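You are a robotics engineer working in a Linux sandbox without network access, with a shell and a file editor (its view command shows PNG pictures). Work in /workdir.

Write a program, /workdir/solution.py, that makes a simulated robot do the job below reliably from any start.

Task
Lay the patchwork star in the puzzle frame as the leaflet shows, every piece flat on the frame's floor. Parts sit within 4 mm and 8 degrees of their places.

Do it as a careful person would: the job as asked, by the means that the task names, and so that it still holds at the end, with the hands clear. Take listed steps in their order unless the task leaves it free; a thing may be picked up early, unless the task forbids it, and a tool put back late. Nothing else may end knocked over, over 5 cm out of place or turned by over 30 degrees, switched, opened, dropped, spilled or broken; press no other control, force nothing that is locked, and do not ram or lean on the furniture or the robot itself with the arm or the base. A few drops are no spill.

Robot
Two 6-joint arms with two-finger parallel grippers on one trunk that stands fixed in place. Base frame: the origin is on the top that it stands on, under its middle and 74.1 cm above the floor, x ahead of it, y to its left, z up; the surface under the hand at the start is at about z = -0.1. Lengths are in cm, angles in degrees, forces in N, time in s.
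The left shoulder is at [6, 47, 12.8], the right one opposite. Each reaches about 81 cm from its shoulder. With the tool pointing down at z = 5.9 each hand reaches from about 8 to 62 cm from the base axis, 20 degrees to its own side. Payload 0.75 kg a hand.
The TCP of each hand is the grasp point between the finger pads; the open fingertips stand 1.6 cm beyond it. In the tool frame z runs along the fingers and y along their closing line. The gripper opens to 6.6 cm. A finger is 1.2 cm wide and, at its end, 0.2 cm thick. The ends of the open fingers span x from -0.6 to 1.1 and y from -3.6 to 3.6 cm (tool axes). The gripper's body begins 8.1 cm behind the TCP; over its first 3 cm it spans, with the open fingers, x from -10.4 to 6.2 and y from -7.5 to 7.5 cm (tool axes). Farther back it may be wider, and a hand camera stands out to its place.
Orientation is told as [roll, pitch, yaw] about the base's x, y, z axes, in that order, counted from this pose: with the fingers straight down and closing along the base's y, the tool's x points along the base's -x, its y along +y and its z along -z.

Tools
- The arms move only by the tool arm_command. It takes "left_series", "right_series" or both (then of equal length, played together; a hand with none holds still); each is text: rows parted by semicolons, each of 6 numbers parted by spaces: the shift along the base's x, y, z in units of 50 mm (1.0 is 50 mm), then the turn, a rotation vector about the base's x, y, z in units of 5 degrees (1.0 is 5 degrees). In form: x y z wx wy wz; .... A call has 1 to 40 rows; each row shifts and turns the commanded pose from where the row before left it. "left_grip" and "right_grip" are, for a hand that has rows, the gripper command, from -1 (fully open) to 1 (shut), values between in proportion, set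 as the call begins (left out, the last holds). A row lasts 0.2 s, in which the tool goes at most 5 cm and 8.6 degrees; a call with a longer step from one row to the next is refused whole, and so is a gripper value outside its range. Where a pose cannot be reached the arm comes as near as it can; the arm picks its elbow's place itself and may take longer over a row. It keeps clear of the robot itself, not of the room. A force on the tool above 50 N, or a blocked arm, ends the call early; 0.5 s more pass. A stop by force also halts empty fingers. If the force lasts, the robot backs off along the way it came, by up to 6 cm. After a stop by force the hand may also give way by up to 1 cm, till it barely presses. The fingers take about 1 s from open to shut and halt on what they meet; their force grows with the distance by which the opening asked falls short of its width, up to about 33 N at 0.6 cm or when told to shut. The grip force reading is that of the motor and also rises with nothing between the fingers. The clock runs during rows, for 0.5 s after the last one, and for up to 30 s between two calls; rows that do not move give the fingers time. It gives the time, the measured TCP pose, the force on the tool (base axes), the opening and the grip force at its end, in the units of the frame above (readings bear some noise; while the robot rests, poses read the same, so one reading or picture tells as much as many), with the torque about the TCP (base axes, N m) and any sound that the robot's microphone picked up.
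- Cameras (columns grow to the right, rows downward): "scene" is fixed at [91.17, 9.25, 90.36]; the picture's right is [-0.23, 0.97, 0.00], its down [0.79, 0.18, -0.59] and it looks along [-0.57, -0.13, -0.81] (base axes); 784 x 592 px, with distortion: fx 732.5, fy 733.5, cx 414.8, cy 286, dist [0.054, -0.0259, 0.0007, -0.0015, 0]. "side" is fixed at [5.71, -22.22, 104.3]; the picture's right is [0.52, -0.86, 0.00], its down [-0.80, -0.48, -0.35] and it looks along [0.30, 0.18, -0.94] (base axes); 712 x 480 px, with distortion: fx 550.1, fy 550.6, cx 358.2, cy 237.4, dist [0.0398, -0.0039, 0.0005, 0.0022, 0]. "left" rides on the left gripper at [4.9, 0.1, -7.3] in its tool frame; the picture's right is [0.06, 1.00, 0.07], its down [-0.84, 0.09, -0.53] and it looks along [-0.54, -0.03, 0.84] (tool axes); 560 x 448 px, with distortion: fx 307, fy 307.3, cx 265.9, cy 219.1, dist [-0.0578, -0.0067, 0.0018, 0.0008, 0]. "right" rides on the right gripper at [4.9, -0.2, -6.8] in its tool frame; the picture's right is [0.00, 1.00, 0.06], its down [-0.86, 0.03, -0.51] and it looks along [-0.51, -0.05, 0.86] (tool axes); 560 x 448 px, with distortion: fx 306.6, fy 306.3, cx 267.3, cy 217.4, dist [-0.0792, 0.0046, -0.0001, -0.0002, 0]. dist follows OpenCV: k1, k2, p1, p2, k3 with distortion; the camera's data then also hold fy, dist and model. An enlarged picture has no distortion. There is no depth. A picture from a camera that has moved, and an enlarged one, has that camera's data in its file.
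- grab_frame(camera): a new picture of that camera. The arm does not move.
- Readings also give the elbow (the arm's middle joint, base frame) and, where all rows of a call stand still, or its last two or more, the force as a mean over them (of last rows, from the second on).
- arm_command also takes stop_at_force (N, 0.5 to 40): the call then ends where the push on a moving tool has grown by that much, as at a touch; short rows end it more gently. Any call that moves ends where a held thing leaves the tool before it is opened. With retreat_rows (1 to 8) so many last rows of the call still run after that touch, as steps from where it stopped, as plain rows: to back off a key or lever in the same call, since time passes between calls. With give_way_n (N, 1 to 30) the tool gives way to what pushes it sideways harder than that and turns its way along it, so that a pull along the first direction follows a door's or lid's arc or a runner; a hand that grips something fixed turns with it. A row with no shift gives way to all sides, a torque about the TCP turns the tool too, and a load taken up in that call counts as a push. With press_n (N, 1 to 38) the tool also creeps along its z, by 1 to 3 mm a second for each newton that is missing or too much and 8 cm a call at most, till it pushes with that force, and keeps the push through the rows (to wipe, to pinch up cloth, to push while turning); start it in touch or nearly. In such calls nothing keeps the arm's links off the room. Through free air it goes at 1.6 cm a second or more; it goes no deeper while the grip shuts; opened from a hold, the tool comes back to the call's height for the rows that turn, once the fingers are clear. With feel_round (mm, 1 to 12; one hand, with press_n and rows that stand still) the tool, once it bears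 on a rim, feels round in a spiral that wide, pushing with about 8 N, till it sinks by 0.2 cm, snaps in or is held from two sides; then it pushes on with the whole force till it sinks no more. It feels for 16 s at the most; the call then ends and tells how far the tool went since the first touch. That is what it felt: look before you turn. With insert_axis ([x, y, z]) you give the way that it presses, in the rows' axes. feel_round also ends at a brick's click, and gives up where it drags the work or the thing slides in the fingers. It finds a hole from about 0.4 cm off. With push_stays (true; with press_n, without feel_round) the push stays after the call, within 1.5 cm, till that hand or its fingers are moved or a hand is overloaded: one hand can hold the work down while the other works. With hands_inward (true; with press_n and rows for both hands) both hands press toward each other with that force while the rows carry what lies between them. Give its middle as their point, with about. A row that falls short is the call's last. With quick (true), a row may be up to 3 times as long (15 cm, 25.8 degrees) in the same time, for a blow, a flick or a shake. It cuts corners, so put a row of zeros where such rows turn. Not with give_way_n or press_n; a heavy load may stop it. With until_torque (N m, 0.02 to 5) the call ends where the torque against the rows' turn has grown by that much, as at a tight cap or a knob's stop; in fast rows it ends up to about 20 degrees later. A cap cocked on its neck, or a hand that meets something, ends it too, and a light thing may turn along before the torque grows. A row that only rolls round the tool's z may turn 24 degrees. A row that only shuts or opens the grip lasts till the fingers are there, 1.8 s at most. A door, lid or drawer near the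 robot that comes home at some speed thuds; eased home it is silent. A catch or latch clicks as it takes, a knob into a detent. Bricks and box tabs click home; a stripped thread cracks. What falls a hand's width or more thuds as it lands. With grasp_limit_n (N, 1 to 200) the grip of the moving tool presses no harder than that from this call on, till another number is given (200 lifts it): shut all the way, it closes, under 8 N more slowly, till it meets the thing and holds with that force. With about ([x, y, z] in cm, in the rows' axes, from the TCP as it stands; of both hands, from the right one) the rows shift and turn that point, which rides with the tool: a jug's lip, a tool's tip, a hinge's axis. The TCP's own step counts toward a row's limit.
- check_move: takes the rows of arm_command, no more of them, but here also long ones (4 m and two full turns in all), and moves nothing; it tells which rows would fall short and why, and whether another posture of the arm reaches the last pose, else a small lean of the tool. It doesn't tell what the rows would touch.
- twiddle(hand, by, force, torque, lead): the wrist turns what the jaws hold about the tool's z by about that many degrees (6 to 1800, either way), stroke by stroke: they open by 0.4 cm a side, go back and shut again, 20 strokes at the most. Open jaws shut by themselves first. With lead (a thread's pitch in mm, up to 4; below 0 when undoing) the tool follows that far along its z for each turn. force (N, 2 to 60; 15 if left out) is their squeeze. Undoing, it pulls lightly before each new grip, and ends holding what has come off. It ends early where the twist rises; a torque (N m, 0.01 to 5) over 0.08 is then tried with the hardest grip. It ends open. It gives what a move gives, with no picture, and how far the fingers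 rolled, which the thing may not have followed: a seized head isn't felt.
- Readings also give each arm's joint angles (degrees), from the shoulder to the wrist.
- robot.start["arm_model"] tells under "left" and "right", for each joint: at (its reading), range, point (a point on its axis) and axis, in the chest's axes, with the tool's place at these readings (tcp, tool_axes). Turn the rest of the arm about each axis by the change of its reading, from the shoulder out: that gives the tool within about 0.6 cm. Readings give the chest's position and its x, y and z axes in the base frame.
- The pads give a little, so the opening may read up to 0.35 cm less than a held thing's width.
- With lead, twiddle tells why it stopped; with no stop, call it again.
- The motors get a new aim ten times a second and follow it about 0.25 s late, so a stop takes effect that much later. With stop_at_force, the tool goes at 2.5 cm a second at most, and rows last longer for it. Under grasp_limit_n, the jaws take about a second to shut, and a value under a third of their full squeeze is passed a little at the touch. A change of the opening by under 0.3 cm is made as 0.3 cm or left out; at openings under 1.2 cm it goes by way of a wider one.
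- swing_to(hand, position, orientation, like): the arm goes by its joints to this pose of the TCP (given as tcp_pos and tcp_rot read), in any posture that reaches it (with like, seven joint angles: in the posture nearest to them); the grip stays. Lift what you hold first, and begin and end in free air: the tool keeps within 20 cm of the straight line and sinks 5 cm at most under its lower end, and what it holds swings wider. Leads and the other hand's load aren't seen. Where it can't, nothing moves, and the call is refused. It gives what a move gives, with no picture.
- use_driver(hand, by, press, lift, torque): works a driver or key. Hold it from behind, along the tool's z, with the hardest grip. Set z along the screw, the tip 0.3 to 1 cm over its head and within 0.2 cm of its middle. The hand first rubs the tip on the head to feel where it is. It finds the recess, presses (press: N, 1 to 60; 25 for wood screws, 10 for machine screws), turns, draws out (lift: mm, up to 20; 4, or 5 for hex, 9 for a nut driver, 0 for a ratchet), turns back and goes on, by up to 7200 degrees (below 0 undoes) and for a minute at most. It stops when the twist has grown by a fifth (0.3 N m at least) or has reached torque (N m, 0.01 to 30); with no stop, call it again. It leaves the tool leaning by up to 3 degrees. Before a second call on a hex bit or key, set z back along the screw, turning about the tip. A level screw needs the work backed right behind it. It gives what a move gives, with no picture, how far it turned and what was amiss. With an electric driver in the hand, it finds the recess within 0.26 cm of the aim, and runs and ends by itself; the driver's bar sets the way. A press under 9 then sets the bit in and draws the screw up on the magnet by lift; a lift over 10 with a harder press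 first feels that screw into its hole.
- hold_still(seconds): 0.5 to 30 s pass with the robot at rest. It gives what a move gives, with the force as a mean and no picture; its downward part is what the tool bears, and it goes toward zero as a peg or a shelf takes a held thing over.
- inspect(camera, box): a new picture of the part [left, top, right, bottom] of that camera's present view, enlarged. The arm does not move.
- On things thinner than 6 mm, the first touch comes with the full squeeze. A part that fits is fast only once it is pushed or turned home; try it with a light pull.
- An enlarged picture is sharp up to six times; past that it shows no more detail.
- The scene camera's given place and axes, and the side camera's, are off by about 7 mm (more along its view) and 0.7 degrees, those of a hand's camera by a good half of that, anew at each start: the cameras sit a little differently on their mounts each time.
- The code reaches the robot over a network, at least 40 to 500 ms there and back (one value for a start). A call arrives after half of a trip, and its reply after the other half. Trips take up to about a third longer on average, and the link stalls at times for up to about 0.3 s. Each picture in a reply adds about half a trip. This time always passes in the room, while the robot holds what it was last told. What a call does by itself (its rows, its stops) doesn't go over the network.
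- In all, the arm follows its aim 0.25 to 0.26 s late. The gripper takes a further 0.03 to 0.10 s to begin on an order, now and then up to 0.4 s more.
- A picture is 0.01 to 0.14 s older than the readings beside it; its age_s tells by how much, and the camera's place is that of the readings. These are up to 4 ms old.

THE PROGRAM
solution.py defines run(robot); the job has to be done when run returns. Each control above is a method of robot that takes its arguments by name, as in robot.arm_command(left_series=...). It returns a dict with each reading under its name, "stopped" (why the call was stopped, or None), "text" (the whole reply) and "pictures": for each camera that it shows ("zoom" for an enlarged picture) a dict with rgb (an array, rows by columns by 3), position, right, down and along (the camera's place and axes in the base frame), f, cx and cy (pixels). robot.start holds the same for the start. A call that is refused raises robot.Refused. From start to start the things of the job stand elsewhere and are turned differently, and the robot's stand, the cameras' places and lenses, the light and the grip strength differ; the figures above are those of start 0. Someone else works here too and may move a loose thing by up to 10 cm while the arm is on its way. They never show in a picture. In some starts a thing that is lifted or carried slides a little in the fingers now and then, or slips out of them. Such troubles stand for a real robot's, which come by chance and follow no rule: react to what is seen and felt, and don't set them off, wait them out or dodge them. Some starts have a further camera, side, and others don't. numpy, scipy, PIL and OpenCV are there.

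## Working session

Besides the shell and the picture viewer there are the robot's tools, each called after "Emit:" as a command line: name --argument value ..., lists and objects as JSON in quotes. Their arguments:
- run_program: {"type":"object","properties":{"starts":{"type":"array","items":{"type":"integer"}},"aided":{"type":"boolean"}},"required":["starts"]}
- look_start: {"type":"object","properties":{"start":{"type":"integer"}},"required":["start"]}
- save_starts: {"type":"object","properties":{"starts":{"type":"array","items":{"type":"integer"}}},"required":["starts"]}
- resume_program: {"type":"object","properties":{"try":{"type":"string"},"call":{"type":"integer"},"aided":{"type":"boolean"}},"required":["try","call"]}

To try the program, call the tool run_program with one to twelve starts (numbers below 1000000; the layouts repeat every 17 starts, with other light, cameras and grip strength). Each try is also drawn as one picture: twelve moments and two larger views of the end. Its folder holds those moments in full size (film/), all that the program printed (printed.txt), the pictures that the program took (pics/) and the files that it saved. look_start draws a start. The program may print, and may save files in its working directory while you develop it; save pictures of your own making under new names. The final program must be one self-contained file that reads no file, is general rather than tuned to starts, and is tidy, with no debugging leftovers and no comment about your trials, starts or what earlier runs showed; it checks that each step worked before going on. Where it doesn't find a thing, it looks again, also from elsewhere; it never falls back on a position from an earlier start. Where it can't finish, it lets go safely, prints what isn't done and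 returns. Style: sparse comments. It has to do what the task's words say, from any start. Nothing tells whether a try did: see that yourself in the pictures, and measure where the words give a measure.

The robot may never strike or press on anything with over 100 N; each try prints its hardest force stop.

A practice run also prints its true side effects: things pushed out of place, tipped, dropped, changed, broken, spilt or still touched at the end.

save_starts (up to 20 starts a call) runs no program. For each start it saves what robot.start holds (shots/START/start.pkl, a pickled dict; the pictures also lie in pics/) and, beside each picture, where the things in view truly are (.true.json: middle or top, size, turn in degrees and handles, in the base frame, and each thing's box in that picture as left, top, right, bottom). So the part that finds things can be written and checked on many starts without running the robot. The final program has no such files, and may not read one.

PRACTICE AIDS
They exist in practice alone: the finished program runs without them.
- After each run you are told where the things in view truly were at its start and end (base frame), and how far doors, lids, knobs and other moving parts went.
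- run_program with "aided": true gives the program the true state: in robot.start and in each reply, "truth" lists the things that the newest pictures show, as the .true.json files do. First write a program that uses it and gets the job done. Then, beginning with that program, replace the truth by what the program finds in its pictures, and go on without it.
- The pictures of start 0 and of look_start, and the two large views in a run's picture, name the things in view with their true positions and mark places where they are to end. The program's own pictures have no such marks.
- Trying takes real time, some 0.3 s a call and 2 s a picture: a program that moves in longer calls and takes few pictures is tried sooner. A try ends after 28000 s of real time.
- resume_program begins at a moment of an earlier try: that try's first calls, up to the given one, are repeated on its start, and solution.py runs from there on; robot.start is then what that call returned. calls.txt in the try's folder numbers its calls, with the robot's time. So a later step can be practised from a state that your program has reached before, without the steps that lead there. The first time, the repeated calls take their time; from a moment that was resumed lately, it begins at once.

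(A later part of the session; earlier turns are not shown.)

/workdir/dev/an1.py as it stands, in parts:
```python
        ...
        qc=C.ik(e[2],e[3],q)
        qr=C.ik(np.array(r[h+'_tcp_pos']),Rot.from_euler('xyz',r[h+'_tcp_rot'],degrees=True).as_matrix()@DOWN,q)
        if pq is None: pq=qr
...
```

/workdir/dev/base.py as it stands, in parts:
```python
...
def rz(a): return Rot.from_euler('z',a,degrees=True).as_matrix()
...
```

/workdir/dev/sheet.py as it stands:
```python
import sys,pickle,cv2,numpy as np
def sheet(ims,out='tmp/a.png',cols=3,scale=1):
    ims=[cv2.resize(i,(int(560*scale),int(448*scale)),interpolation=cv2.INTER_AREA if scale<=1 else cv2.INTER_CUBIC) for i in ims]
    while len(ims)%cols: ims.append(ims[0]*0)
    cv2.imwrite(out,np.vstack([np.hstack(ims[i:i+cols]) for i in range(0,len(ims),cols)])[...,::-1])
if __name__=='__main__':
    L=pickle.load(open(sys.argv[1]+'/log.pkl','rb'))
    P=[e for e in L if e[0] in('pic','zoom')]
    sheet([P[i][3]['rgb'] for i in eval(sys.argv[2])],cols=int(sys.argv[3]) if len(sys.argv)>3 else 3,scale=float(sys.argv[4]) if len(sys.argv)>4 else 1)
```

Emit:
run_program --starts '[2,4]' --aided true

```text
start 2: the program ran to its end; ended at 140 s after 103 calls; force stops 0; side effects: none; picture: runs/007_start2/film.png
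truly, at the start (base frame, cm): puzzle frame middle [32.8, -2.3, 0.8], turned -85.0 degrees; large square middle [44.2, -30.2, 1.6], turned 94.0 degrees; red triangle middle [26.3, 20.1, 1.6], turned -95.0 degrees; red triangle middle [44.5, 28.8, 1.6], turned -171.0 degrees; red triangle middle [46.7, 18.8, 1.6], turned -171.0 degrees; red triangle middle [47.8, -45.3, 1.6], turned 99.0 degrees; blue triangle middle [27.8, 35.8, 1.6], turned -16.0 degrees; blue triangle middle [33.8, 36.7, 1.6], turned -171.0 degrees; blue triangle middle [35.9, 25.5, 1.6], turned 135.0 degrees; blue triangle middle [47.8, -38.7, 1.6], turned -78.0 degrees; large triangle middle [26.7, -31.4, 1.6], turned 122.0 degrees; large triangle middle [25.2, -41.8, 1.6], turned 143.0 degrees; large triangle middle [37.1, -28.7, 1.6], turned -47.0 degrees; large triangle middle [36.1, -42.6, 1.6], turned -40.0 degrees; small square middle [26.3, 27.5, 1.6], turned -40.0 degrees; small square middle [38.5, 17.1, 1.6], turned 27.0 degrees
truly, at the end (base frame, cm): puzzle frame middle [32.8, -2.3, 0.8], turned -85.0 degrees; large square middle [44.2, -30.2, 1.6], turned 94.0 degrees; red triangle middle [26.3, 20.1, 1.6], turned -95.0 degrees; red triangle middle [44.5, 28.8, 1.6], turned -171.0 degrees; red triangle middle [46.7, 18.8, 1.6], turned -171.0 degrees; red triangle middle [47.8, -45.3, 1.6], turned 99.0 degrees; blue triangle middle [27.8, 35.8, 1.6], turned -16.0 degrees; blue triangle middle [33.8, 36.7, 1.6], turned -171.0 degrees; blue triangle middle [35.9, 25.5, 1.6], turned 135.0 degrees; blue triangle middle [47.8, -38.7, 1.6], turned -78.0 degrees; large triangle middle [26.7, -31.4, 1.6], turned 122.0 degrees; large triangle middle [25.2, -41.8, 1.6], turned 143.0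 degrees; large triangle middle [37.1, -28.7, 1.6], turned -47.0 degrees; large triangle middle [36.1, -42.6, 1.6], turned -40.0 degrees; small square middle [26.3, 27.5, 1.6], turned -40.0 degrees; small square middle [38.5, 17.1, 1.6], turned 27.0 degrees

start 4: the program ran to its end; ended at 134 s after 103 calls; force stops 0; side effects: none; picture: runs/007_start4/film.png
truly, at the start (base frame, cm): puzzle frame middle [35.9, 0.0, 0.7], turned -86.0 degrees; large square middle [43.6, -23.1, 1.5], turned 81.0 degrees; red triangle middle [23.4, 34.7, 1.5], turned -57.0 degrees; red triangle middle [47.7, -34.6, 1.5], turned -76.0 degrees; red triangle middle [43.2, 19.3, 1.5], turned -131.0 degrees; red triangle middle [48.8, -37.2, 1.5], turned 110.0 degrees; blue triangle middle [28.5, 20.1, 1.5], turned 4.0 degrees; blue triangle middle [33.7, 39.2, 1.5], turned 11.0 degrees; blue triangle middle [34.0, 31.8, 1.5], turned 44.0 degrees; blue triangle middle [42.0, 31.3, 1.5], turned 41.0 degrees; large triangle middle [13.3, -21.1, 1.0], turned 144.0 degrees; large triangle middle [26.2, -40.3, 1.5], turned 144.0 degrees; large triangle middle [36.3, -25.9, 1.5], turned -43.0 degrees; large triangle middle [34.0, -40.2, 1.5], turned -170.0 degrees; small square middle [10.2, 12.9, 1.0], turned -70.0 degrees; small square middle [32.4, 22.8, 1.5], turned 59.0 degrees
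truly, at the end (base frame, cm): puzzle frame middle [35.9, 0.0, 0.7], turned -86.0 degrees; large square middle [42.7, -26.8, 1.5], turned 81.0 degrees; red triangle middle [23.4, 34.7, 1.5], turned -57.0 degrees; red triangle middle [47.7, -34.6, 1.5], turned -76.0 degrees; red triangle middle [43.2, 19.3, 1.5], turned -131.0 degrees; red triangle middle [48.8, -37.2, 1.5], turned 110.0 degrees; blue triangle middle [28.5, 20.1, 1.5], turned 4.0 degrees; blue triangle middle [33.7, 39.2, 1.5], turned 11.0 degrees; blue triangle middle [34.0, 31.8, 1.5], turned 44.0 degrees; blue triangle middle [42.0, 31.3, 1.5], turned 41.0 degrees; large triangle middle [13.3, -21.1, 1.0], turned 144.0 degrees; large triangle middle [26.2, -40.3, 1.5], turned 144.0 degrees; large triangle middle [36.3, -25.9, 1.5], turned -43.0 degrees; large triangle middle [34.0, -40.2, 1.5], turned -170.0 degrees; small square middle [10.2, 12.9, 1.0], turned -70.0 degrees; small square middle [32.4, 22.8, 1.5], turned 59.0 degrees
```

```bash
cd /workdir; python dev/sheet.py runs/007_start4 "[16,18,20,24,41,49]"
```

```text
(no output)
```

View /workdir/tmp/a.png

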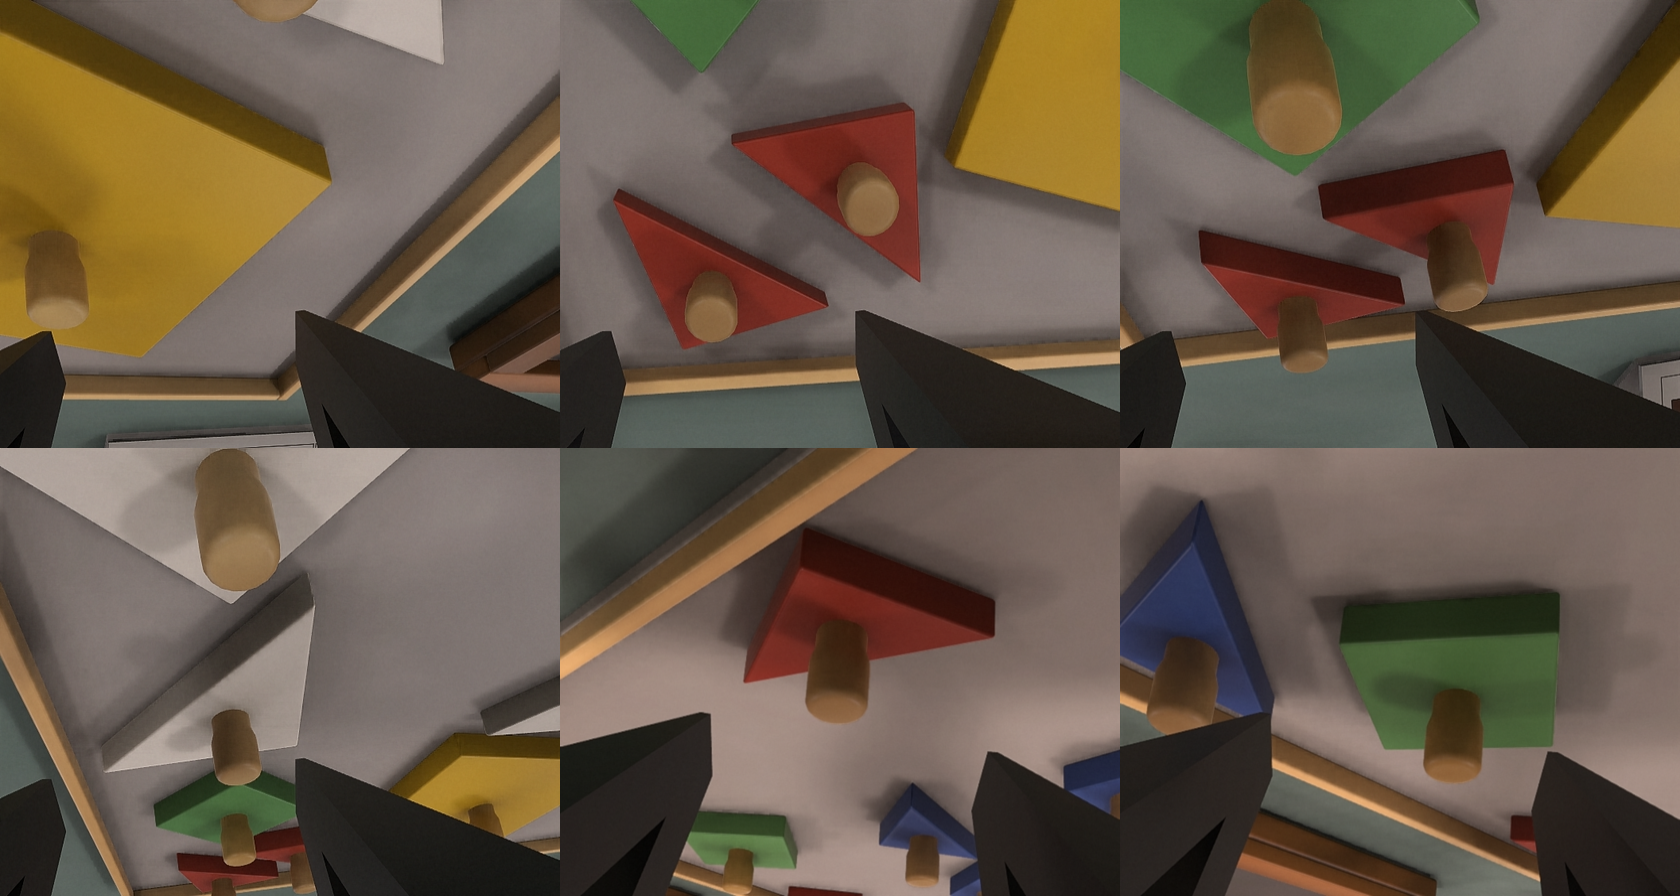

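```bash
cd /workdir; cat > dev/colors.py <<'E'
import pickle,json,cv2,numpy as np,glob
from base import rz
def proj(p,X):
    Xc=(X-p['position'])@np.array([p['right'],p['down'],p['along']]).T
    K=np.array([[p['f'],0,p['cx']],[0,p['fy'],p['cy']],[0,0,1]])
    return cv2.projectPoints(Xc,np.zeros(3),np.zeros(3),K,p['dist'])[0][:,0]
def feat(c):
    L=np.log(np.asarray(c,float)+6); return np.array([L.mean(),(L[0]-L[1])/2**.5,(L[0]+L[1]-2*L[2])/6**.5])
data=[]
for s in range(20):
    d=pickle.load(open(f'shots/{s}/start.pkl','rb'))
    for cam,p in d['pictures'].items():
        im=cv2.GaussianBlur(p['rgb'],(0,0),0.8); H,W=im.shape[:2]; rows=[]
        def samp(uv):
            uv=np.round(uv).astype(int); ok=(uv[:,0]>0)&(uv[:,0]<W)&(uv[:,1]>0)&(uv[:,1]<H)
            return np.median(im[uv[ok,1],uv[ok,0]],0) if ok.sum()>1 else None
        for t in json.load(open(f'shots/{s}/pics/000_{cam}.true.json'))['things']:
            a=t['size'][0]/2; z0,z1=t['foot_top_z']; fr='frame' in t['name']
            P=np.array([[-a,-a],[a,-a],[-a,a]] if 'tri' in t['name'] else [[-a,-a],[a,-a],[a,a],[-a,a]])
            zt=z1 if fr else z0+(z1-z0)*.36
            w=lambda Q,z:np.c_[Q@rz(t['yaw'])[:2,:2].T+t['centre'][:2],np.full(len(Q),z)]
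            uv=proj(p,np.r_[w(P,z0),w(P,zt)]); bb=np.r_[uv.min(0),uv.max(0)]; e=np.array(t['box'])-bb
            if np.abs(e[:2]-e[2:]).max()>(20 if fr else 5): continue
            off=(e[:2]+e[2:])/2; c=P.mean(0)
            col=samp(proj(p,w(c+(P-c)*(.92 if fr else .55),zt))+off)
            if col is not None: rows.append((t['name'],col))
            M=(P+np.roll(P,1,0))/2
            col=samp(proj(p,w(c+(M-c)*(1.25 if fr else 1)+(M-c)/np.linalg.norm(M-c,axis=1)[:,None]*(0 if fr else 1.5),z0))+off)
            if col is not None and (fr or t['centre'][0]>23): rows.append(('table' if fr else 'tray',col))
            if fr:
                col=samp(proj(p,w(P*.4,z0+1))+off)
                if col is not None: rows.append(('floor',col))
        tr=[feat(c) for n,c in rows if n=='tray']
        if len(tr)>1:
            ref=np.median(tr,0)
            for n,c in rows: data.append((n,s,cam,feat(c),feat(c)-ref,c))
img=np.full((700,1400,3),255,np.uint8)
for k in (0,1):
    cv2.line(img,(k*700+250,0),(k*700+250,700),(0,0,0)); cv2.line(img,(0,430),(1400,430),(0,0,0))
    for e in data:
        f=e[3+k]; cv2.circle(img,(int(k*700+250+f[1]*250),int(430-f[2]*250)),3,tuple(int(v) for v in e[5][::-1]),-1)
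cv2.imwrite('tmp/a.png',img)
for n in sorted({e[0] for e in data}):
    F=np.array([e[4] for e in data if e[0]==n]); h=(np.degrees(np.arctan2(F[:,2],F[:,1]))+60)%360-60
    print(n,len(F),'lum',np.percentile(F[:,0],[3,50,97]).round(2),'hue',np.percentile(h,[3,50,97]).round(),'sat',np.percentile(np.hypot(F[:,1],F[:,2]),[3,10,50,97]).round(2))
E
python dev/colors.py
```

```text
Traceback (most recent call last):
  File "/workdir/dev/colors.py", line 22, in <module>
    uv=proj(p,np.r_[w(P,z0),w(P,zt)]); bb=np.r_[uv.min(0),uv.max(0)]; e=np.array(t['box'])-bb
                                                                                 ~^^^^^^^
KeyError: 'box'
```

View /workdir/tmp/a.png

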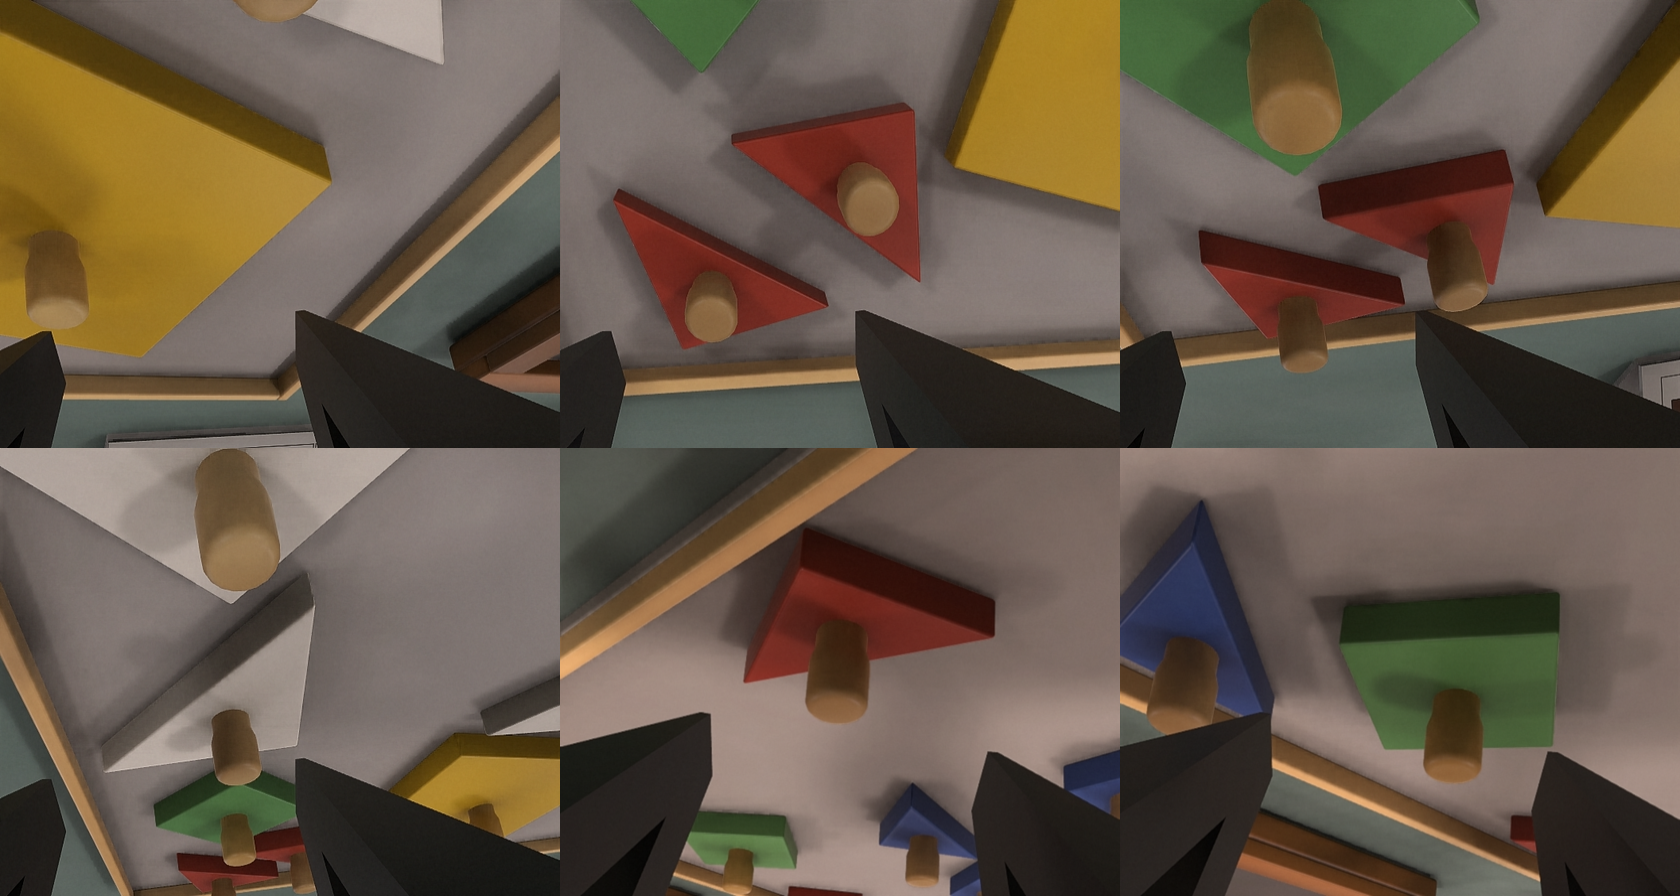

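```bash
cd /workdir; sed -i "s/            a=t\['size'\]\[0\]\/2;/            if 'box' not in t: continue\n            a=t['size'][0]\/2;/" dev/colors.py; rm tmp/a.png; python dev/colors.py
```

```text
blue triangle 211 lum [-0.6  -0.36 -0.07] hue [239. 249. 256.] sat [0.21 0.28 0.44 0.61]
floor 39 lum [-0.74 -0.46 -0.26] hue [-38.  77. 284.] sat [0.   0.   0.02 0.07]
large square 39 lum [-0.38  0.06  0.28] hue [72. 77. 84.] sat [0.35 0.44 0.68 1.31]
large triangle 144 lum [0.36 0.51 0.77] hue [ 65. 203. 267.] sat [0.   0.01 0.02 0.08]
puzzle frame 39 lum [-0.63 -0.25 -0.04] hue [ 40.  58. 136.] sat [0.07 0.12 0.32 0.52]
red triangle 207 lum [-0.73 -0.34  0.04] hue [ 9. 30. 49.] sat [0.27 0.4  0.57 0.81]
small square 109 lum [-0.51 -0.16  0.07] hue [128. 140. 151.] sat [0.21 0.25 0.31 0.41]
table 39 lum [-0.67 -0.08  0.08] hue [149. 178. 205.] sat [0.07 0.09 0.12 0.18]
tray 655 lum [-0.27  0.    0.15] hue [-34. 106. 279.] sat [0.   0.   0.01 0.1 ]
```

View /workdir/tmp/a.png

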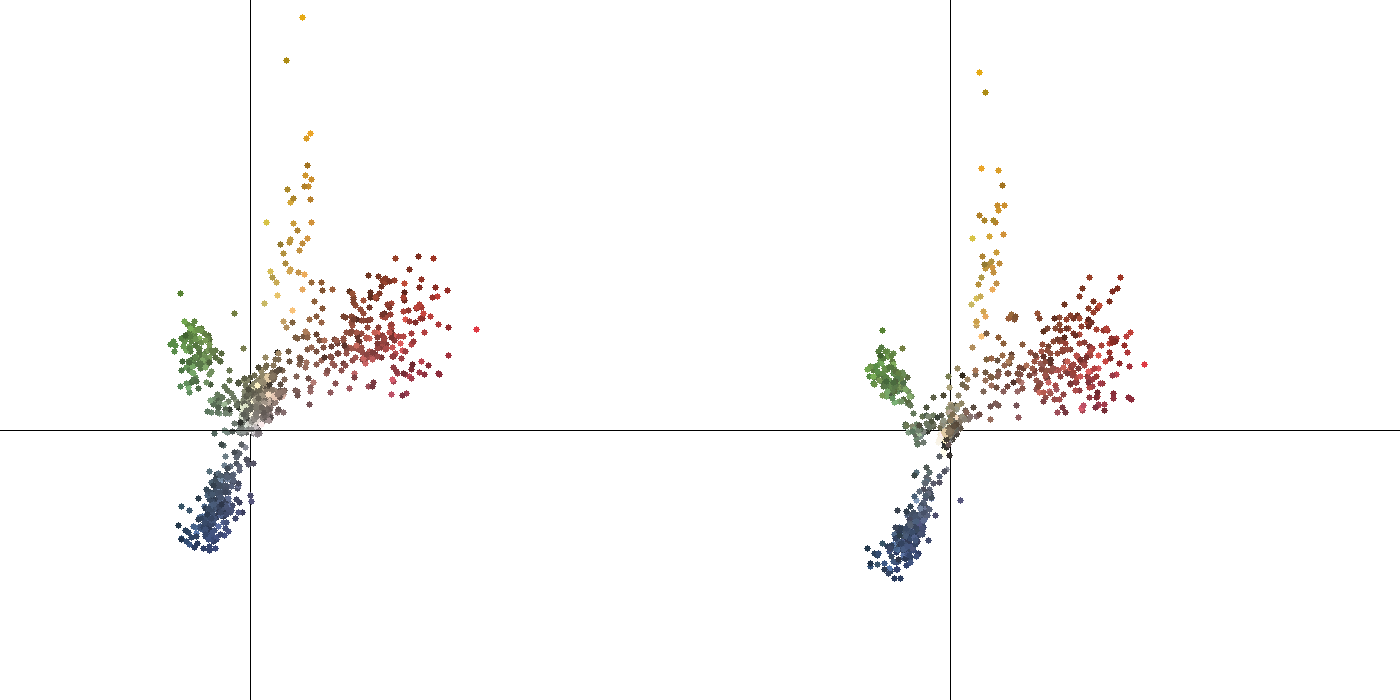

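```bash
cd /workdir; mkdir -p src; cat > src/a_geo.py <<'E'
"""Lays the patchwork star in its frame, guided by the hand cameras. Lengths in cm, angles in radians."""
import cv2
import numpy as np
from scipy import ndimage
from scipy.spatial.transform import Rotation

DEG = np.pi / 180
UP = np.array([0.0, 0.0, 1.0])
TOOL_DOWN = np.diag([-1.0, 1.0, -1.0])

# The puzzle's proportions, in cells of its 4 x 4 grid.
INSET = 0.0073
THICKNESS = 0.222
KNOB_HEIGHT = 0.4
KNOB_RADIUS = 0.145
FRAME_OUTER = 2.411
FRAME_INNER = 2.02
FRAME_HEIGHT = 0.489
FRAME_DEPTH = 0.222


def turn(vector):
    return cv2.Rodrigues(np.asarray(vector, float))[0]


def turn_of(matrix):
    return Rotation.from_matrix(matrix[:3, :3]).as_rotvec()


def pose(position=(0, 0, 0), rotation=None):
    result = np.eye(4)
    result[:3, 3] = position
    if rotation is not None:
        result[:3, :3] = rotation
    return result


def flat(x, y, z, yaw):
    return pose((x, y, z), turn(UP * yaw))


def inverse(p):
    return pose(-p[:3, :3].T @ p[:3, 3], p[:3, :3].T)


def apply(p, points):
    return np.asarray(points, float) @ p[:3, :3].T + p[:3, 3]


def shifted(p, shift):
    return pose(p[:3, 3] + shift, p[:3, :3])


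def nudge(step):
    return pose(step[:3], turn(step[3:]))


def yaw_of(p):
    return np.arctan2(p[1, 0] - p[0, 1], p[0, 0] + p[1, 1])


def tilt_of(p):
    return np.arccos(np.clip(p[2, 2], -1, 1))


def wrap(angle, period=2 * np.pi):
    return (angle + period / 2) % period - period / 2


def norm(v):
    return np.linalg.norm(v, axis=-1)


def unit(v):
    return v / (norm(v)[..., None] + 1e-12)


def raised(points, z=0.0):
    return np.c_[points, np.full(len(points), z)]


def square(half):
    return half * np.array([[-1.0, -1], [1, -1], [1, 1], [-1, 1]])


def triangle(leg):
    return (leg - INSET * (2 + 2 ** 0.5)) * np.array([[-1.0, -1], [2, -1], [-1, 2]]) / 3


def circle(radius, count=10):
    angles = np.arange(count) * 2 * np.pi / count
    return radius * np.c_[np.cos(angles), np.sin(angles)]


def sides(polygon):
    """Outward normals and offsets of an anticlockwise convex polygon."""
    normals = unit(np.roll(polygon, -1, 0) - polygon) @ np.array([[0.0, -1], [1, 0]])
    return normals, (normals * polygon).sum(1)


def gap_between(a, b):
    """Widest separation of two convex polygons across one of their sides; negative if they overlap."""
    return max(((q @ n.T).min(0) - d).max() for q, (n, d) in ((a, sides(b)), (b, sides(a))))


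OUTLINES = {"green": square(0.5 - INSET), "white": triangle(2 ** 0.5), "red": triangle(1),
            "blue": triangle(1), "yellow": square(1 - INSET), "frame": square(FRAME_OUTER)}
WALLS = [np.array([[-FRAME_OUTER, FRAME_INNER], [FRAME_OUTER, FRAME_INNER], [FRAME_OUTER, FRAME_OUTER],
                   [-FRAME_OUTER, FRAME_OUTER]]) @ turn(UP * k * np.pi / 2)[:2, :2].T for k in range(4)]


class Body:
    """A piece or the frame; its pose is that of the middle of its top face."""

    def __init__(self, kind, place):
        self.kind = kind
        self.pose = place
        self.outline = OUTLINES[kind]
        self.period = np.pi / 2 if len(self.outline) == 4 else 2 * np.pi

    def loops(self):
        return [self.outline, square(FRAME_INNER)[::-1]] if self.kind == "frame" else [self.outline]

    def prisms(self):
        if self.kind == "frame":
            return [(wall, -FRAME_HEIGHT, 0) for wall in WALLS]
        return [(self.outline, -THICKNESS, 0), (circle(KNOB_RADIUS * 1.05), 0, KNOB_HEIGHT)]


E
cat > src/b_vis.py <<'E'
# Hue, its tolerance and least saturation of each colour, in white-balanced log colour.
COLOURS = {"green": (140, 26, 0.13), "red": (26, 30, 0.2), "blue": (249, 35, 0.14),
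           "yellow": (77, 18, 0.24), "frame": (52, 36, 0.08), "knob": (69, 18, 0.14)}
TO_OPPONENT = np.array([[1 / 3, 1 / 3, 1 / 3], [0.7071, -0.7071, 0], [0.4082, 0.4082, -0.8165]], np.float32).T


def ramp(value, low, high):
    return np.clip((value - low) / (high - low), 0, 1)


def opponent(rgb):
    """Log brightness, red-green and yellow-blue."""
    return np.log(rgb + 6) @ TO_OPPONENT


def likeness(colour, kind):
    saturation = np.hypot(colour[..., 1], colour[..., 2])
    if kind == "white":
        return ramp(saturation, 0.2, 0.1)
    hue, tolerance, least = COLOURS[kind]
    off = np.abs(wrap(np.arctan2(colour[..., 2], colour[..., 1]) - hue * DEG)) / DEG
    return ramp(off, 1.3 * tolerance, 0.7 * tolerance) * ramp(saturation, 0.7 * least, 1.3 * least)


def sample(image, pixels):
    grid = np.asarray(pixels, np.float32).reshape(-1, pixels.shape[-2], 2)
    found = cv2.remap(image, grid, None, cv2.INTER_LINEAR, borderMode=cv2.BORDER_REPLICATE)
    return found.reshape(pixels.shape[:-1] + image.shape[2:])


class View:
    """A picture with its lens, the camera's estimated pose and a mask of the usable pixels."""

    def __init__(self, picture, grey=(0, 0, 0)):
        self.rgb = cv2.GaussianBlur(picture["rgb"].astype(np.float32), (0, 0), 0.7)
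        self.grey = np.array(grey, np.float32)
        self.focal = np.array([picture["f"], picture.get("fy", picture["f"])])
        self.centre = np.array([picture["cx"], picture["cy"]])
        self.dist = np.array(picture.get("dist", np.zeros(5)), float)
        axes = np.array([picture["right"], picture["down"], picture["along"]]).T
        self.pose = pose(picture["position"], Rotation.from_matrix(axes).as_matrix())
        self.clear = np.zeros(self.rgb.shape[:2], np.float32)
        self.clear[2:-2, 2:-2] = 1

    def colours(self, rgb=None):
        return opponent(self.rgb if rgb is None else rgb) - self.grey

    def project(self, points):
        local = apply(inverse(self.pose), points)
        x, y = np.moveaxis(np.clip(local[..., :2] / np.maximum(local[..., 2:], 1e-3), -30, 30), -1, 0)
        k1, k2, p1, p2, k3 = self.dist
        r2 = np.minimum(x * x + y * y, 2.6)
        radial = 1 + r2 * (k1 + r2 * (k2 + r2 * k3)) + 2 * np.clip(p1 * y + p2 * x, -0.01, 0.01)
        return np.stack([x * radial + p2 * r2, y * radial + p1 * r2], -1) * self.focal + self.centre

    def rays(self, pixels):
        points = ((np.asarray(pixels, float) - self.centre) / self.focal).reshape(-1, 1, 2)
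        return raised(cv2.undistortPoints(points, np.eye(3), self.dist)[:, 0], 1) @ self.pose[:3, :3].T

    def on_level(self, pixels, z):
        rays, eye = self.rays(pixels), self.pose[:3, 3]
        return eye + rays * ((z - eye[2]) / np.minimum(rays[:, 2:], -1e-3))

    def shows(self, points):
        return sample(self.clear, self.project(points)) > 0.99


def hidden(view, points, body, cell, margin, knob_only=False):
    """Which points lie behind the body."""
    into = inverse(body.pose)
    eye, ends = apply(into, view.pose[:3, 3]) / cell, apply(into, points) / cell
    result = np.zeros(len(points), bool)
    for polygon, low, high in body.prisms():
        if knob_only and high <= 0:
            continue
        normals, offsets = sides(polygon)
        normals = np.vstack([raised(normals), UP, -UP])
        offsets = np.r_[offsets + margin, high + margin if high > 0 else -0.03, -low]
        room, rate = offsets - normals @ eye, (ends - eye) @ normals.T
        reach = room / np.where(np.abs(rate) < 1e-9, 1e-9, rate)
        result |= np.where(rate < 0, reach, 0).max(1) < np.minimum(np.where(rate >= 0, reach, 1).min(1), 1)
    return result


class Edges:
    """The places where a picture shows the outline of a body's top face, near where it is expected."""

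    def __init__(self, view, body, others, cell, reach):
        self.body = body
        self.local, along, self.side = self._outline_points(view, cell)
        points = apply(body.pose, self.local * cell)
        keep = view.shows(points)
        for other in others:
            if keep.any():
                keep &= ~hidden(view, points, other, cell, 0.025, other is body)
        self.share = keep.mean()
        self.local, self.side, along, points = self.local[keep], self.side[keep], along[keep], points[keep]
        self.count = len(points)
        self.good = np.zeros(self.count, bool)
        if not self.count:
            return
        axes = body.pose[:3, :3]
        self.pixels = view.project(points)
        tangents = unit(view.project(points + 0.02 * along @ axes.T) - self.pixels)
        self.normals = tangents @ np.array([[0.0, 1], [-1, 0]])
        flank = ((view.project(points - axes[:, 2] * THICKNESS * cell) - self.pixels) * self.normals).sum(1)
        self._search(view, tangents, flank, reach)

    def _outline_points(self, view, cell):
        local, along, side = [], [], []
        for loop in self.body.loops():
            for a, b in zip(raised(loop), raised(np.roll(loop, -1, 0))):
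                distance = norm(apply(self.body.pose, (a + b) / 2 * cell) - view.pose[:3, 3])
                count = int(np.clip(norm(b - a) * cell * view.focal[0] / distance / 5, 8, 70))
                trim = 0.06 / norm(b - a)
                local.append(a + np.linspace(trim, 1 - trim, count)[:, None] * (b - a))
                along.append(np.tile(unit(b - a), (count, 1)))
                side.append(np.full(count, len(side)))
        return np.vstack(local), np.vstack(along), np.concatenate(side)

    def _search(self, view, tangents, flank, reach):
        kind = self.body.kind
        steps = np.arange(-reach - 4, reach + 5)
        line = self.pixels[:, None] + steps[:, None] * self.normals[:, None]
        rgb = sum(sample(view.rgb, line + s * tangents[:, None]) for s in (-1.5, 0, 1.5)) / 3
        colour = view.colours(rgb)
        like, light = likeness(colour, kind), colour[..., 0]
        change = norm(np.roll(rgb, -1, 1) - np.roll(rgb, 1, 1))
        before, after = np.roll(change, 1, 1), np.roll(change, -1, 1)
        inner_like, inner_light = np.roll(like, 3, 1), np.roll(light, 2, 1)
        outer_like, outer_light = np.roll(like, -3, 1), np.roll(light, -2, 1)
        own = light[(like > 0.5) & (steps < max(-1, reach - 8))]
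        top = np.percentile(own, 85 if kind == "white" else 60) if own.size else 5.0
        darker = ramp(inner_light - outer_light, 0, 0.08)
        leaves = np.maximum(darker, ramp(inner_like - outer_like, 0.1, 0.5))
        if kind == "white":
            bright = ramp(inner_light - top, -0.45, -0.15)
        else:
            bright = ramp(inner_light - top, -0.75, -0.2)
            own_flank = 1 if kind == "frame" else 0.3 + 0.7 * outer_like
            leaves = np.where(flank[:, None] > 5, darker * own_flank, leaves)
        strength = change / (rgb.mean(-1) + 25)
        score = np.tanh(strength / 0.25) * (strength > 0.035) * inner_like * bright * leaves
        score *= (change >= before) & (change > after) & (np.abs(steps) <= reach)
        self.score = score * (sample(view.clear, line) > 0.99)
        self.offset = steps + np.clip(0.5 * (before - after) / (before + after - 2 * change - 1e-6), -0.5, 0.5)

    def residuals(self, view, cell, width):
        """Distances to the best edges, their weights and their derivatives by the points' places."""
        points = apply(self.body.pose, self.local * cell)
        here = view.project(points)
        slope = np.stack([((view.project(points + 1e-3 * axis) - here) * self.normals).sum(1) / 1e-3
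                          for axis in np.eye(3)], 1)
        miss = self.offset - ((here - self.pixels) * self.normals).sum(1)[:, None]
        merit = self.score / (1 + (miss / width) ** 2) ** 2
        best = np.arange(self.count), merit.argmax(1)
        self.miss = miss[best]
        self.good = (np.abs(self.miss) < 1.5) & (self.score[best] > 0.05)
        return self.miss, merit[best], slope, points

    def support(self):
        return self.good.mean() if self.count else 0.0


def fit(view, bodies, cell, camera_spread, spreads=None, reach=(20, 5), cell_spread=0.0, pivot=None):
    """Moves the camera and the bodies, within the given spreads, onto the edges in the picture.

    A spread is a matrix whose columns are the likely shifts and turns: the camera's in the world's axes about
    the pivot, a body's in its own axes. Returns the edges of each body, the cell size and the camera's covariance.
    """
    pivot = np.mean([b.pose[:3, 3] for b in bodies], 0) if pivot is None else pivot
    spreads = spreads or {}
    columns, size = {}, 7
    for body, spread in spreads.items():
        columns[body] = slice(size, size + spread.shape[1])
        size += spread.shape[1]
    total, edges, normal = np.zeros(size), {}, np.eye(size)
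    for span in reach:
        edges = {b: Edges(view, b, bodies, cell, span) for b in bodies}
        for width in np.geomspace(1.5 * span, max(1.5, span / 6), 7):
            normal, pull = np.eye(size), -total
            for body, edge in edges.items():
                if not edge.count:
                    continue
                miss, weight, slope, points = edge.residuals(view, cell, width)
                own = slope @ body.pose[:3, :3]
                rows = np.zeros((edge.count, size))
                rows[:, :6] = -np.c_[slope, np.cross(points - pivot, slope)] @ camera_spread
                rows[:, 6] = (own * edge.local).sum(1) * cell_spread
                if body in spreads:
                    rows[:, columns[body]] = np.c_[own, np.cross(edge.local * cell, own)] @ spreads[body]
                weighted = rows.T * weight / (1 + (width / 3) ** 2)
                normal += weighted @ rows
                pull += weighted @ miss
            step = np.linalg.solve(normal, pull)
            total += step
            view.pose = pose(pivot) @ nudge(camera_spread @ step[:6]) @ pose(-pivot) @ view.pose
            cell += step[6] * cell_spread
            for body, spread in spreads.items():
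                body.pose = body.pose @ nudge(spread @ step[columns[body]])
    return edges, cell, camera_spread @ np.linalg.inv(normal)[:6, :6] @ camera_spread.T


def spread_of(across, height, tilt, yaw):
    return np.diag([across, across, height, tilt * DEG, tilt * DEG, yaw * DEG])


E
cat > dev/load.py <<'E'
import glob,pickle,sys
for f in sorted(glob.glob('/workdir/src/*.py')): exec(compile(open(f).read(),f,'exec'))
np.set_printoptions(precision=2,suppress=True,linewidth=200)
from sheet import sheet
def draw(view,edges,cell,text=''):
    im=np.clip(view.rgb,0,255).astype(np.uint8).copy()
    m=(view.clear>0.5).astype(np.uint8); im[(m-cv2.erode(m,np.ones((3,3))))>0]=(255,0,255)
    for b,e in edges.items():
        if e is not None and e.count:
            for p,g in zip(view.project(apply(b.pose,e.local*cell)),e.good):
                cv2.circle(im,tuple(int(v) for v in np.round(p*16)),14,(0,255,255) if g else (255,0,0),-1,cv2.LINE_AA,4)
    cv2.putText(im,text,(5,im.shape[0]-8),0,0.55,(255,255,0),1,cv2.LINE_AA)
    return im
def tcp(r,h): return pose(r[h+'_tcp_pos'],Rotation.from_euler('xyz',r[h+'_tcp_rot'],degrees=True).as_matrix()@TOOL_DOWN)
def greyof(pics):
    c=np.vstack([opponent(cv2.resize(p['rgb'],None,fx=.25,fy=.25,interpolation=cv2.INTER_AREA).astype(np.float32)).reshape(-1,3) for p in pics]); c=c[c[:,0]>4]
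    g=np.array([.07,.1])
    for _ in range(30): w=np.exp(-(((c[:,1:]-g)/[.03,.06])**2).sum(1)/2); g=w@c[:,1:]/w.sum()
    return np.r_[0,g]
E
cat > dev/an2.py <<'E'
from load import *
import load
out=[]
for run in sys.argv[1:]:
    L=pickle.load(open(f'../runs/{run}/log.pkl','rb')); ims=[]
    fr=L[0][1]['truth'][0]; cell=fr['size'][0]/2/FRAME_OUTER
    for h in ('right','left'):
        P=[e for e in L if e[0]=='pic' and e[1]==h and e[2] in('frame','step')]
        if not P: continue
        g=greyof([e[3] for e in P]); print(run,h,g,np.std([greyof([e[3]]) for e in P],0))
        for e in P:
            v=View(e[3],g); v.clear*=cv2.erode((v.rgb.max(-1)>50).astype(np.uint8)|(np.arange(448)[:,None]<190),np.ones((1,1))); c0=v.pose.copy()
            b=Body('frame',flat(*fr['centre'][:2],fr['foot_top_z'][1],fr['yaw']*DEG)); T=tcp(e[4],h)
            ed,_,cov=fit(v,[b],cell,spread_of(1,1,4,4),reach=(45,15,4),pivot=T[:3,3])
            D=v.pose@inverse(c0); E=ed[b]
            inner=E.side>=4
            print(e[2],np.array(e[4][h+'_joint angles'])[[0,1,3,4,5,6]].round().astype(int),'dp',apply(D,T[:3,3])-T[:3,3],'dw',turn_of(D)/DEG,'sup %.2f'%E.support(),'in/out %.2f %.2f'%(np.median(E.miss[inner&E.good]),np.median(E.miss[~inner&E.good])))
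            ims.append(draw(v,ed,cell)); out.append((run,h,e[2],e[4],c0,v.pose,cov,E.support(),L[0][1]['arm_model']))
    sheet(ims[:26:5],'../tmp/a.png')
pickle.dump(out,open('../tmp/poses.pkl','wb'))
E
cd dev; python an2.py 007_start2 007_start4
```

```text
007_start2 right [0.   0.03 0.13] [0.   0.01 0.  ]
frame [58 18 80  1 82 -1] dp [-0.13  0.2   0.15] dw [ 1.74  0.7  -0.5 ] sup 0.98 in/out 0.06 0.05
frame [ 58 -10 112   2  58  -2] dp [-0.08  0.07  0.35] dw [ 1.84  0.82 -0.47] sup 0.93 in/out -0.05 -0.04
frame [68 12 91 -8 70 50] dp [-0.35  0.11  0.13] dw [ 1.91  0.82 -0.44] sup 0.98 in/out -0.01 0.01
frame [64 26 73 -1 81 84] dp [-0.41 -0.01  0.12] dw [ 2.3   0.49 -0.48] sup 0.98 in/out 0.07 0.03
frame [ 58  26  71   7  80 117] dp [-0.41  0.11  0.18] dw [ 2.02  0.28 -0.56] sup 0.97 in/out 0.01 0.01
frame [ 56  13  86   7  64 155] dp [-0.36  0.2   0.28] dw [ 2.    0.33 -0.64] sup 0.96 in/out 0.00 -0.01
frame [ 60  35  62  -1  85 162] dp [-0.43  0.28  0.07] dw [ 1.88  0.33 -0.4 ] sup 0.98 in/out 0.01 0.00
frame [ 65  11 103  -7  54  29] dp [-0.27  0.11  0.17] dw [ 1.88  0.79 -0.6 ] sup 0.99 in/out 0.04 0.07
frame [ 46  10  95  14  68 -57] dp [0.17 0.23 0.22] dw [ 1.61  0.5  -0.8 ] sup 0.95 in/out -0.20 -0.11
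frame [ 55  28  70   1  84 -84] dp [-0.17  0.42  0.12] dw [ 1.51  0.23 -0.52] sup 0.98 in/out -0.02 0.03
frame [  61   28   70   -8   81 -116] dp [-0.36  0.42  0.06] dw [ 1.73  0.42 -0.35] sup 0.98 in/out -0.04 -0.04
frame [  63   14   87  -10   64 -152] dp [-0.4   0.29  0.16] dw [ 1.93  0.59 -0.33] sup 0.94 in/out -0.01 -0.03
frame [ 54   3 117  13  37 -25] dp [0.09 0.07 0.37] dw [ 1.36  0.42 -1.01] sup 0.92 in/out -0.12 0.00
007_start2 left [0.   0.09 0.06] [0.   0.01 0.  ]
frame [61 27 67  1 87 -1] dp [-0.35  0.27  0.31] dw [-0.02 -0.32 -0.17] sup 0.99 in/out -0.04 -0.03
frame [ 61  -2 105   1  58  -1] dp [-0.56  0.34  0.11] dw [-0.   -0.67 -0.23] sup 1.00 in/out 0.00 -0.01
frame [ 53  21  79   9  75 -50] dp [-0.16  0.56  0.19] dw [ 0.15 -0.48 -0.18] sup 1.00 in/out -0.14 -0.06
frame [ 57  38  55   1  90 -84] dp [0.18 0.42 0.33] dw [ 0.49 -0.54 -0.12] sup 0.99 in/out -0.12 -0.10
frame [  63   38   53   -8   88 -118] dp [0.42 0.05 0.37] dw [ 0.69 -0.62 -0.15] sup 0.98 in/out -0.04 -0.04
frame [  65   22   74   -9   69 -154] dp [ 0.39 -0.25  0.47] dw [ 0.72 -0.83 -0.18] sup 0.99 in/out -0.10 -0.08
frame [  61   48   40    0   95 -160] dp [ 0.52 -0.22  0.27] dw [ 0.42 -0.79 -0.16] sup 1.00 in/out -0.08 -0.03
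frame [ 56  18  93   9  57 -30] dp [-0.33  0.5   0.12] dw [ 0.05 -0.38 -0.35] sup 1.00 in/out -0.14 -0.06
frame [ 73  16  87 -13  68  54] dp [-0.62 -0.13  0.22] dw [-0.01 -0.57 -0.33] sup 0.95 in/out -0.02 -0.01
frame [65 36 58 -1 87 83] dp [-0.32 -0.52  0.27] dw [ 0.19 -0.7  -0.16] sup 1.00 in/out -0.07 -0.06
frame [ 60  36  57   7  84 117] dp [ 0.06 -0.58  0.33] dw [ 0.11 -0.7  -0.  ] sup 1.00 in/out -0.09 -0.08
frame [ 58  22  77   8  66 154] dp [ 0.3  -0.39  0.41] dw [ 0.47 -0.8  -0.06] sup 1.00 in/out -0.11 -0.12
frame [ 65  10 109  -9  38  20] dp [-0.64  0.23  0.06] dw [-0.08 -0.59 -0.42] sup 1.00 in/out 0.01 0.04
007_start4 right [0.   0.05 0.08] [0.   0.   0.01]
frame [57 26 68  1 87 -1] dp [-0.9   0.04  0.6 ] dw [ 2.1   0.34 -3.7 ] sup 0.99 in/out -0.07 -0.06
frame [ 57  -4 106   2  59  -2] dp [-0.88 -0.16  0.63] dw [ 2.69  1.34 -3.72] sup 0.95 in/out -0.15 -0.08
frame [66 19 81 -7 73 49] dp [-1.19  0.31  0.44] dw [ 2.59  0.81 -3.59] sup 0.99 in/out -0.12 -0.06
frame [62 34 60 -1 86 84] dp [-0.96  0.54  0.55] dw [ 2.66  0.53 -3.62] sup 0.99 in/out -0.06 -0.08
frame [ 56  35  58   8  84 118] dp [-0.49  0.75  0.72] dw [ 1.96  0.79 -3.59] sup 0.98 in/out -0.06 -0.03
frame [ 55  20  77   7  67 155] dp [-0.02  0.55  0.96] dw [ 2.45  1.79 -3.65] sup 0.96 in/out -0.16 -0.12
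frame [ 59  45  44  -1  92 161] dp [-0.18  0.81  0.5 ] dw [ 2.06  0.74 -3.56] sup 1.00 in/out -0.08 -0.06
frame [62 17 94 -6 56 28] dp [-1.07  0.1   0.51] dw [ 2.68  1.02 -3.89] sup 1.00 in/out -0.09 -0.05
frame [ 46  16  86  14  71 -55] dp [-0.26 -0.32  0.63] dw [ 1.96  0.97 -4.04] sup 0.96 in/out -0.37 -0.24
frame [ 54  37  55   1  90 -84] dp [-0.17 -0.09  0.56] dw [ 2.09  0.26 -3.61] sup 0.96 in/out -0.13 -0.07
frame [  60   37   56   -9   86 -117] dp [-0.01  0.13  0.56] dw [ 2.76  0.75 -3.36] sup 0.96 in/out -0.13 -0.15
frame [  62   21   77  -10   67 -153] dp [-0.07  0.33  0.76] dw [ 3.13  1.53 -3.32] sup 0.96 in/out -0.14 -0.14
frame [ 53  10 109  12  40 -24] dp [-0.56 -0.35  0.63] dw [ 2.33  1.43 -4.17] sup 0.97 in/out -0.12 -0.07
007_start4 left [0.   0.06 0.09] [0. 0. 0.]
frame [57 26 70  1 85  0] dp [-0.27 -0.34  0.05] dw [ 1.31 -4.26  0.33] sup 0.93 in/out 0.03 0.03
frame [ 57  -3 106   1  58  -1] dp [-0.5  -0.36  0.07] dw [ 0.9  -4.   -0.37] sup 0.90 in/out 0.02 0.02
frame [ 49  20  81   9  74 -50] dp [-0.01 -0.02 -0.11] dw [ 2.04 -3.76  0.05] sup 0.95 in/out -0.12 -0.01
frame [ 54  36  58   1  88 -84] dp [ 0.35 -0.31  0.05] dw [ 2.  -4.2  0.4] sup 0.94 in/out -0.10 0.00
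frame [  59   36   56   -8   86 -118] dp [ 0.4  -0.87  0.37] dw [ 1.69 -4.47  0.31] sup 0.92 in/out -0.01 -0.03
frame [  61   21   76   -9   68 -153] dp [ 0.12 -1.3   0.57] dw [ 1.35 -4.35 -0.08] sup 0.97 in/out -0.13 -0.09
frame [  57   46   44    0   93 -160] dp [ 0.36 -1.05  0.02] dw [ 1.93 -4.73  0.62] sup 0.94 in/out -0.10 -0.10
frame [ 52  18  94   9  56 -30] dp [-0.29 -0.11 -0.08] dw [ 1.54 -3.49 -0.78] sup 0.95 in/out -0.13 -0.04
frame [ 69  16  88 -13  67  55] dp [-0.7  -0.99  0.25] dw [ 0.09 -4.29 -0.77] sup 0.92 in/out -0.00 0.01
frame [62 36 59 -1 86 84] dp [-0.47 -1.13 -0.01] dw [ 1.14 -4.74  0.32] sup 0.94 in/out -0.02 -0.03
frame [ 56  36  59   8  83 118] dp [-0.16 -1.14 -0.06] dw [ 1.73 -4.3   0.64] sup 0.95 in/out -0.15 -0.20
frame [ 55  21  78   8  66 155] dp [ 0.01 -1.15  0.21] dw [ 1.85 -3.99  0.24] sup 0.92 in/out -0.11 -0.10
frame [ 61  10 110  -9  37  20] dp [-0.91 -0.69  0.09] dw [ 0.2  -3.41 -1.81] sup 0.89 in/out -0.00 0.07
```

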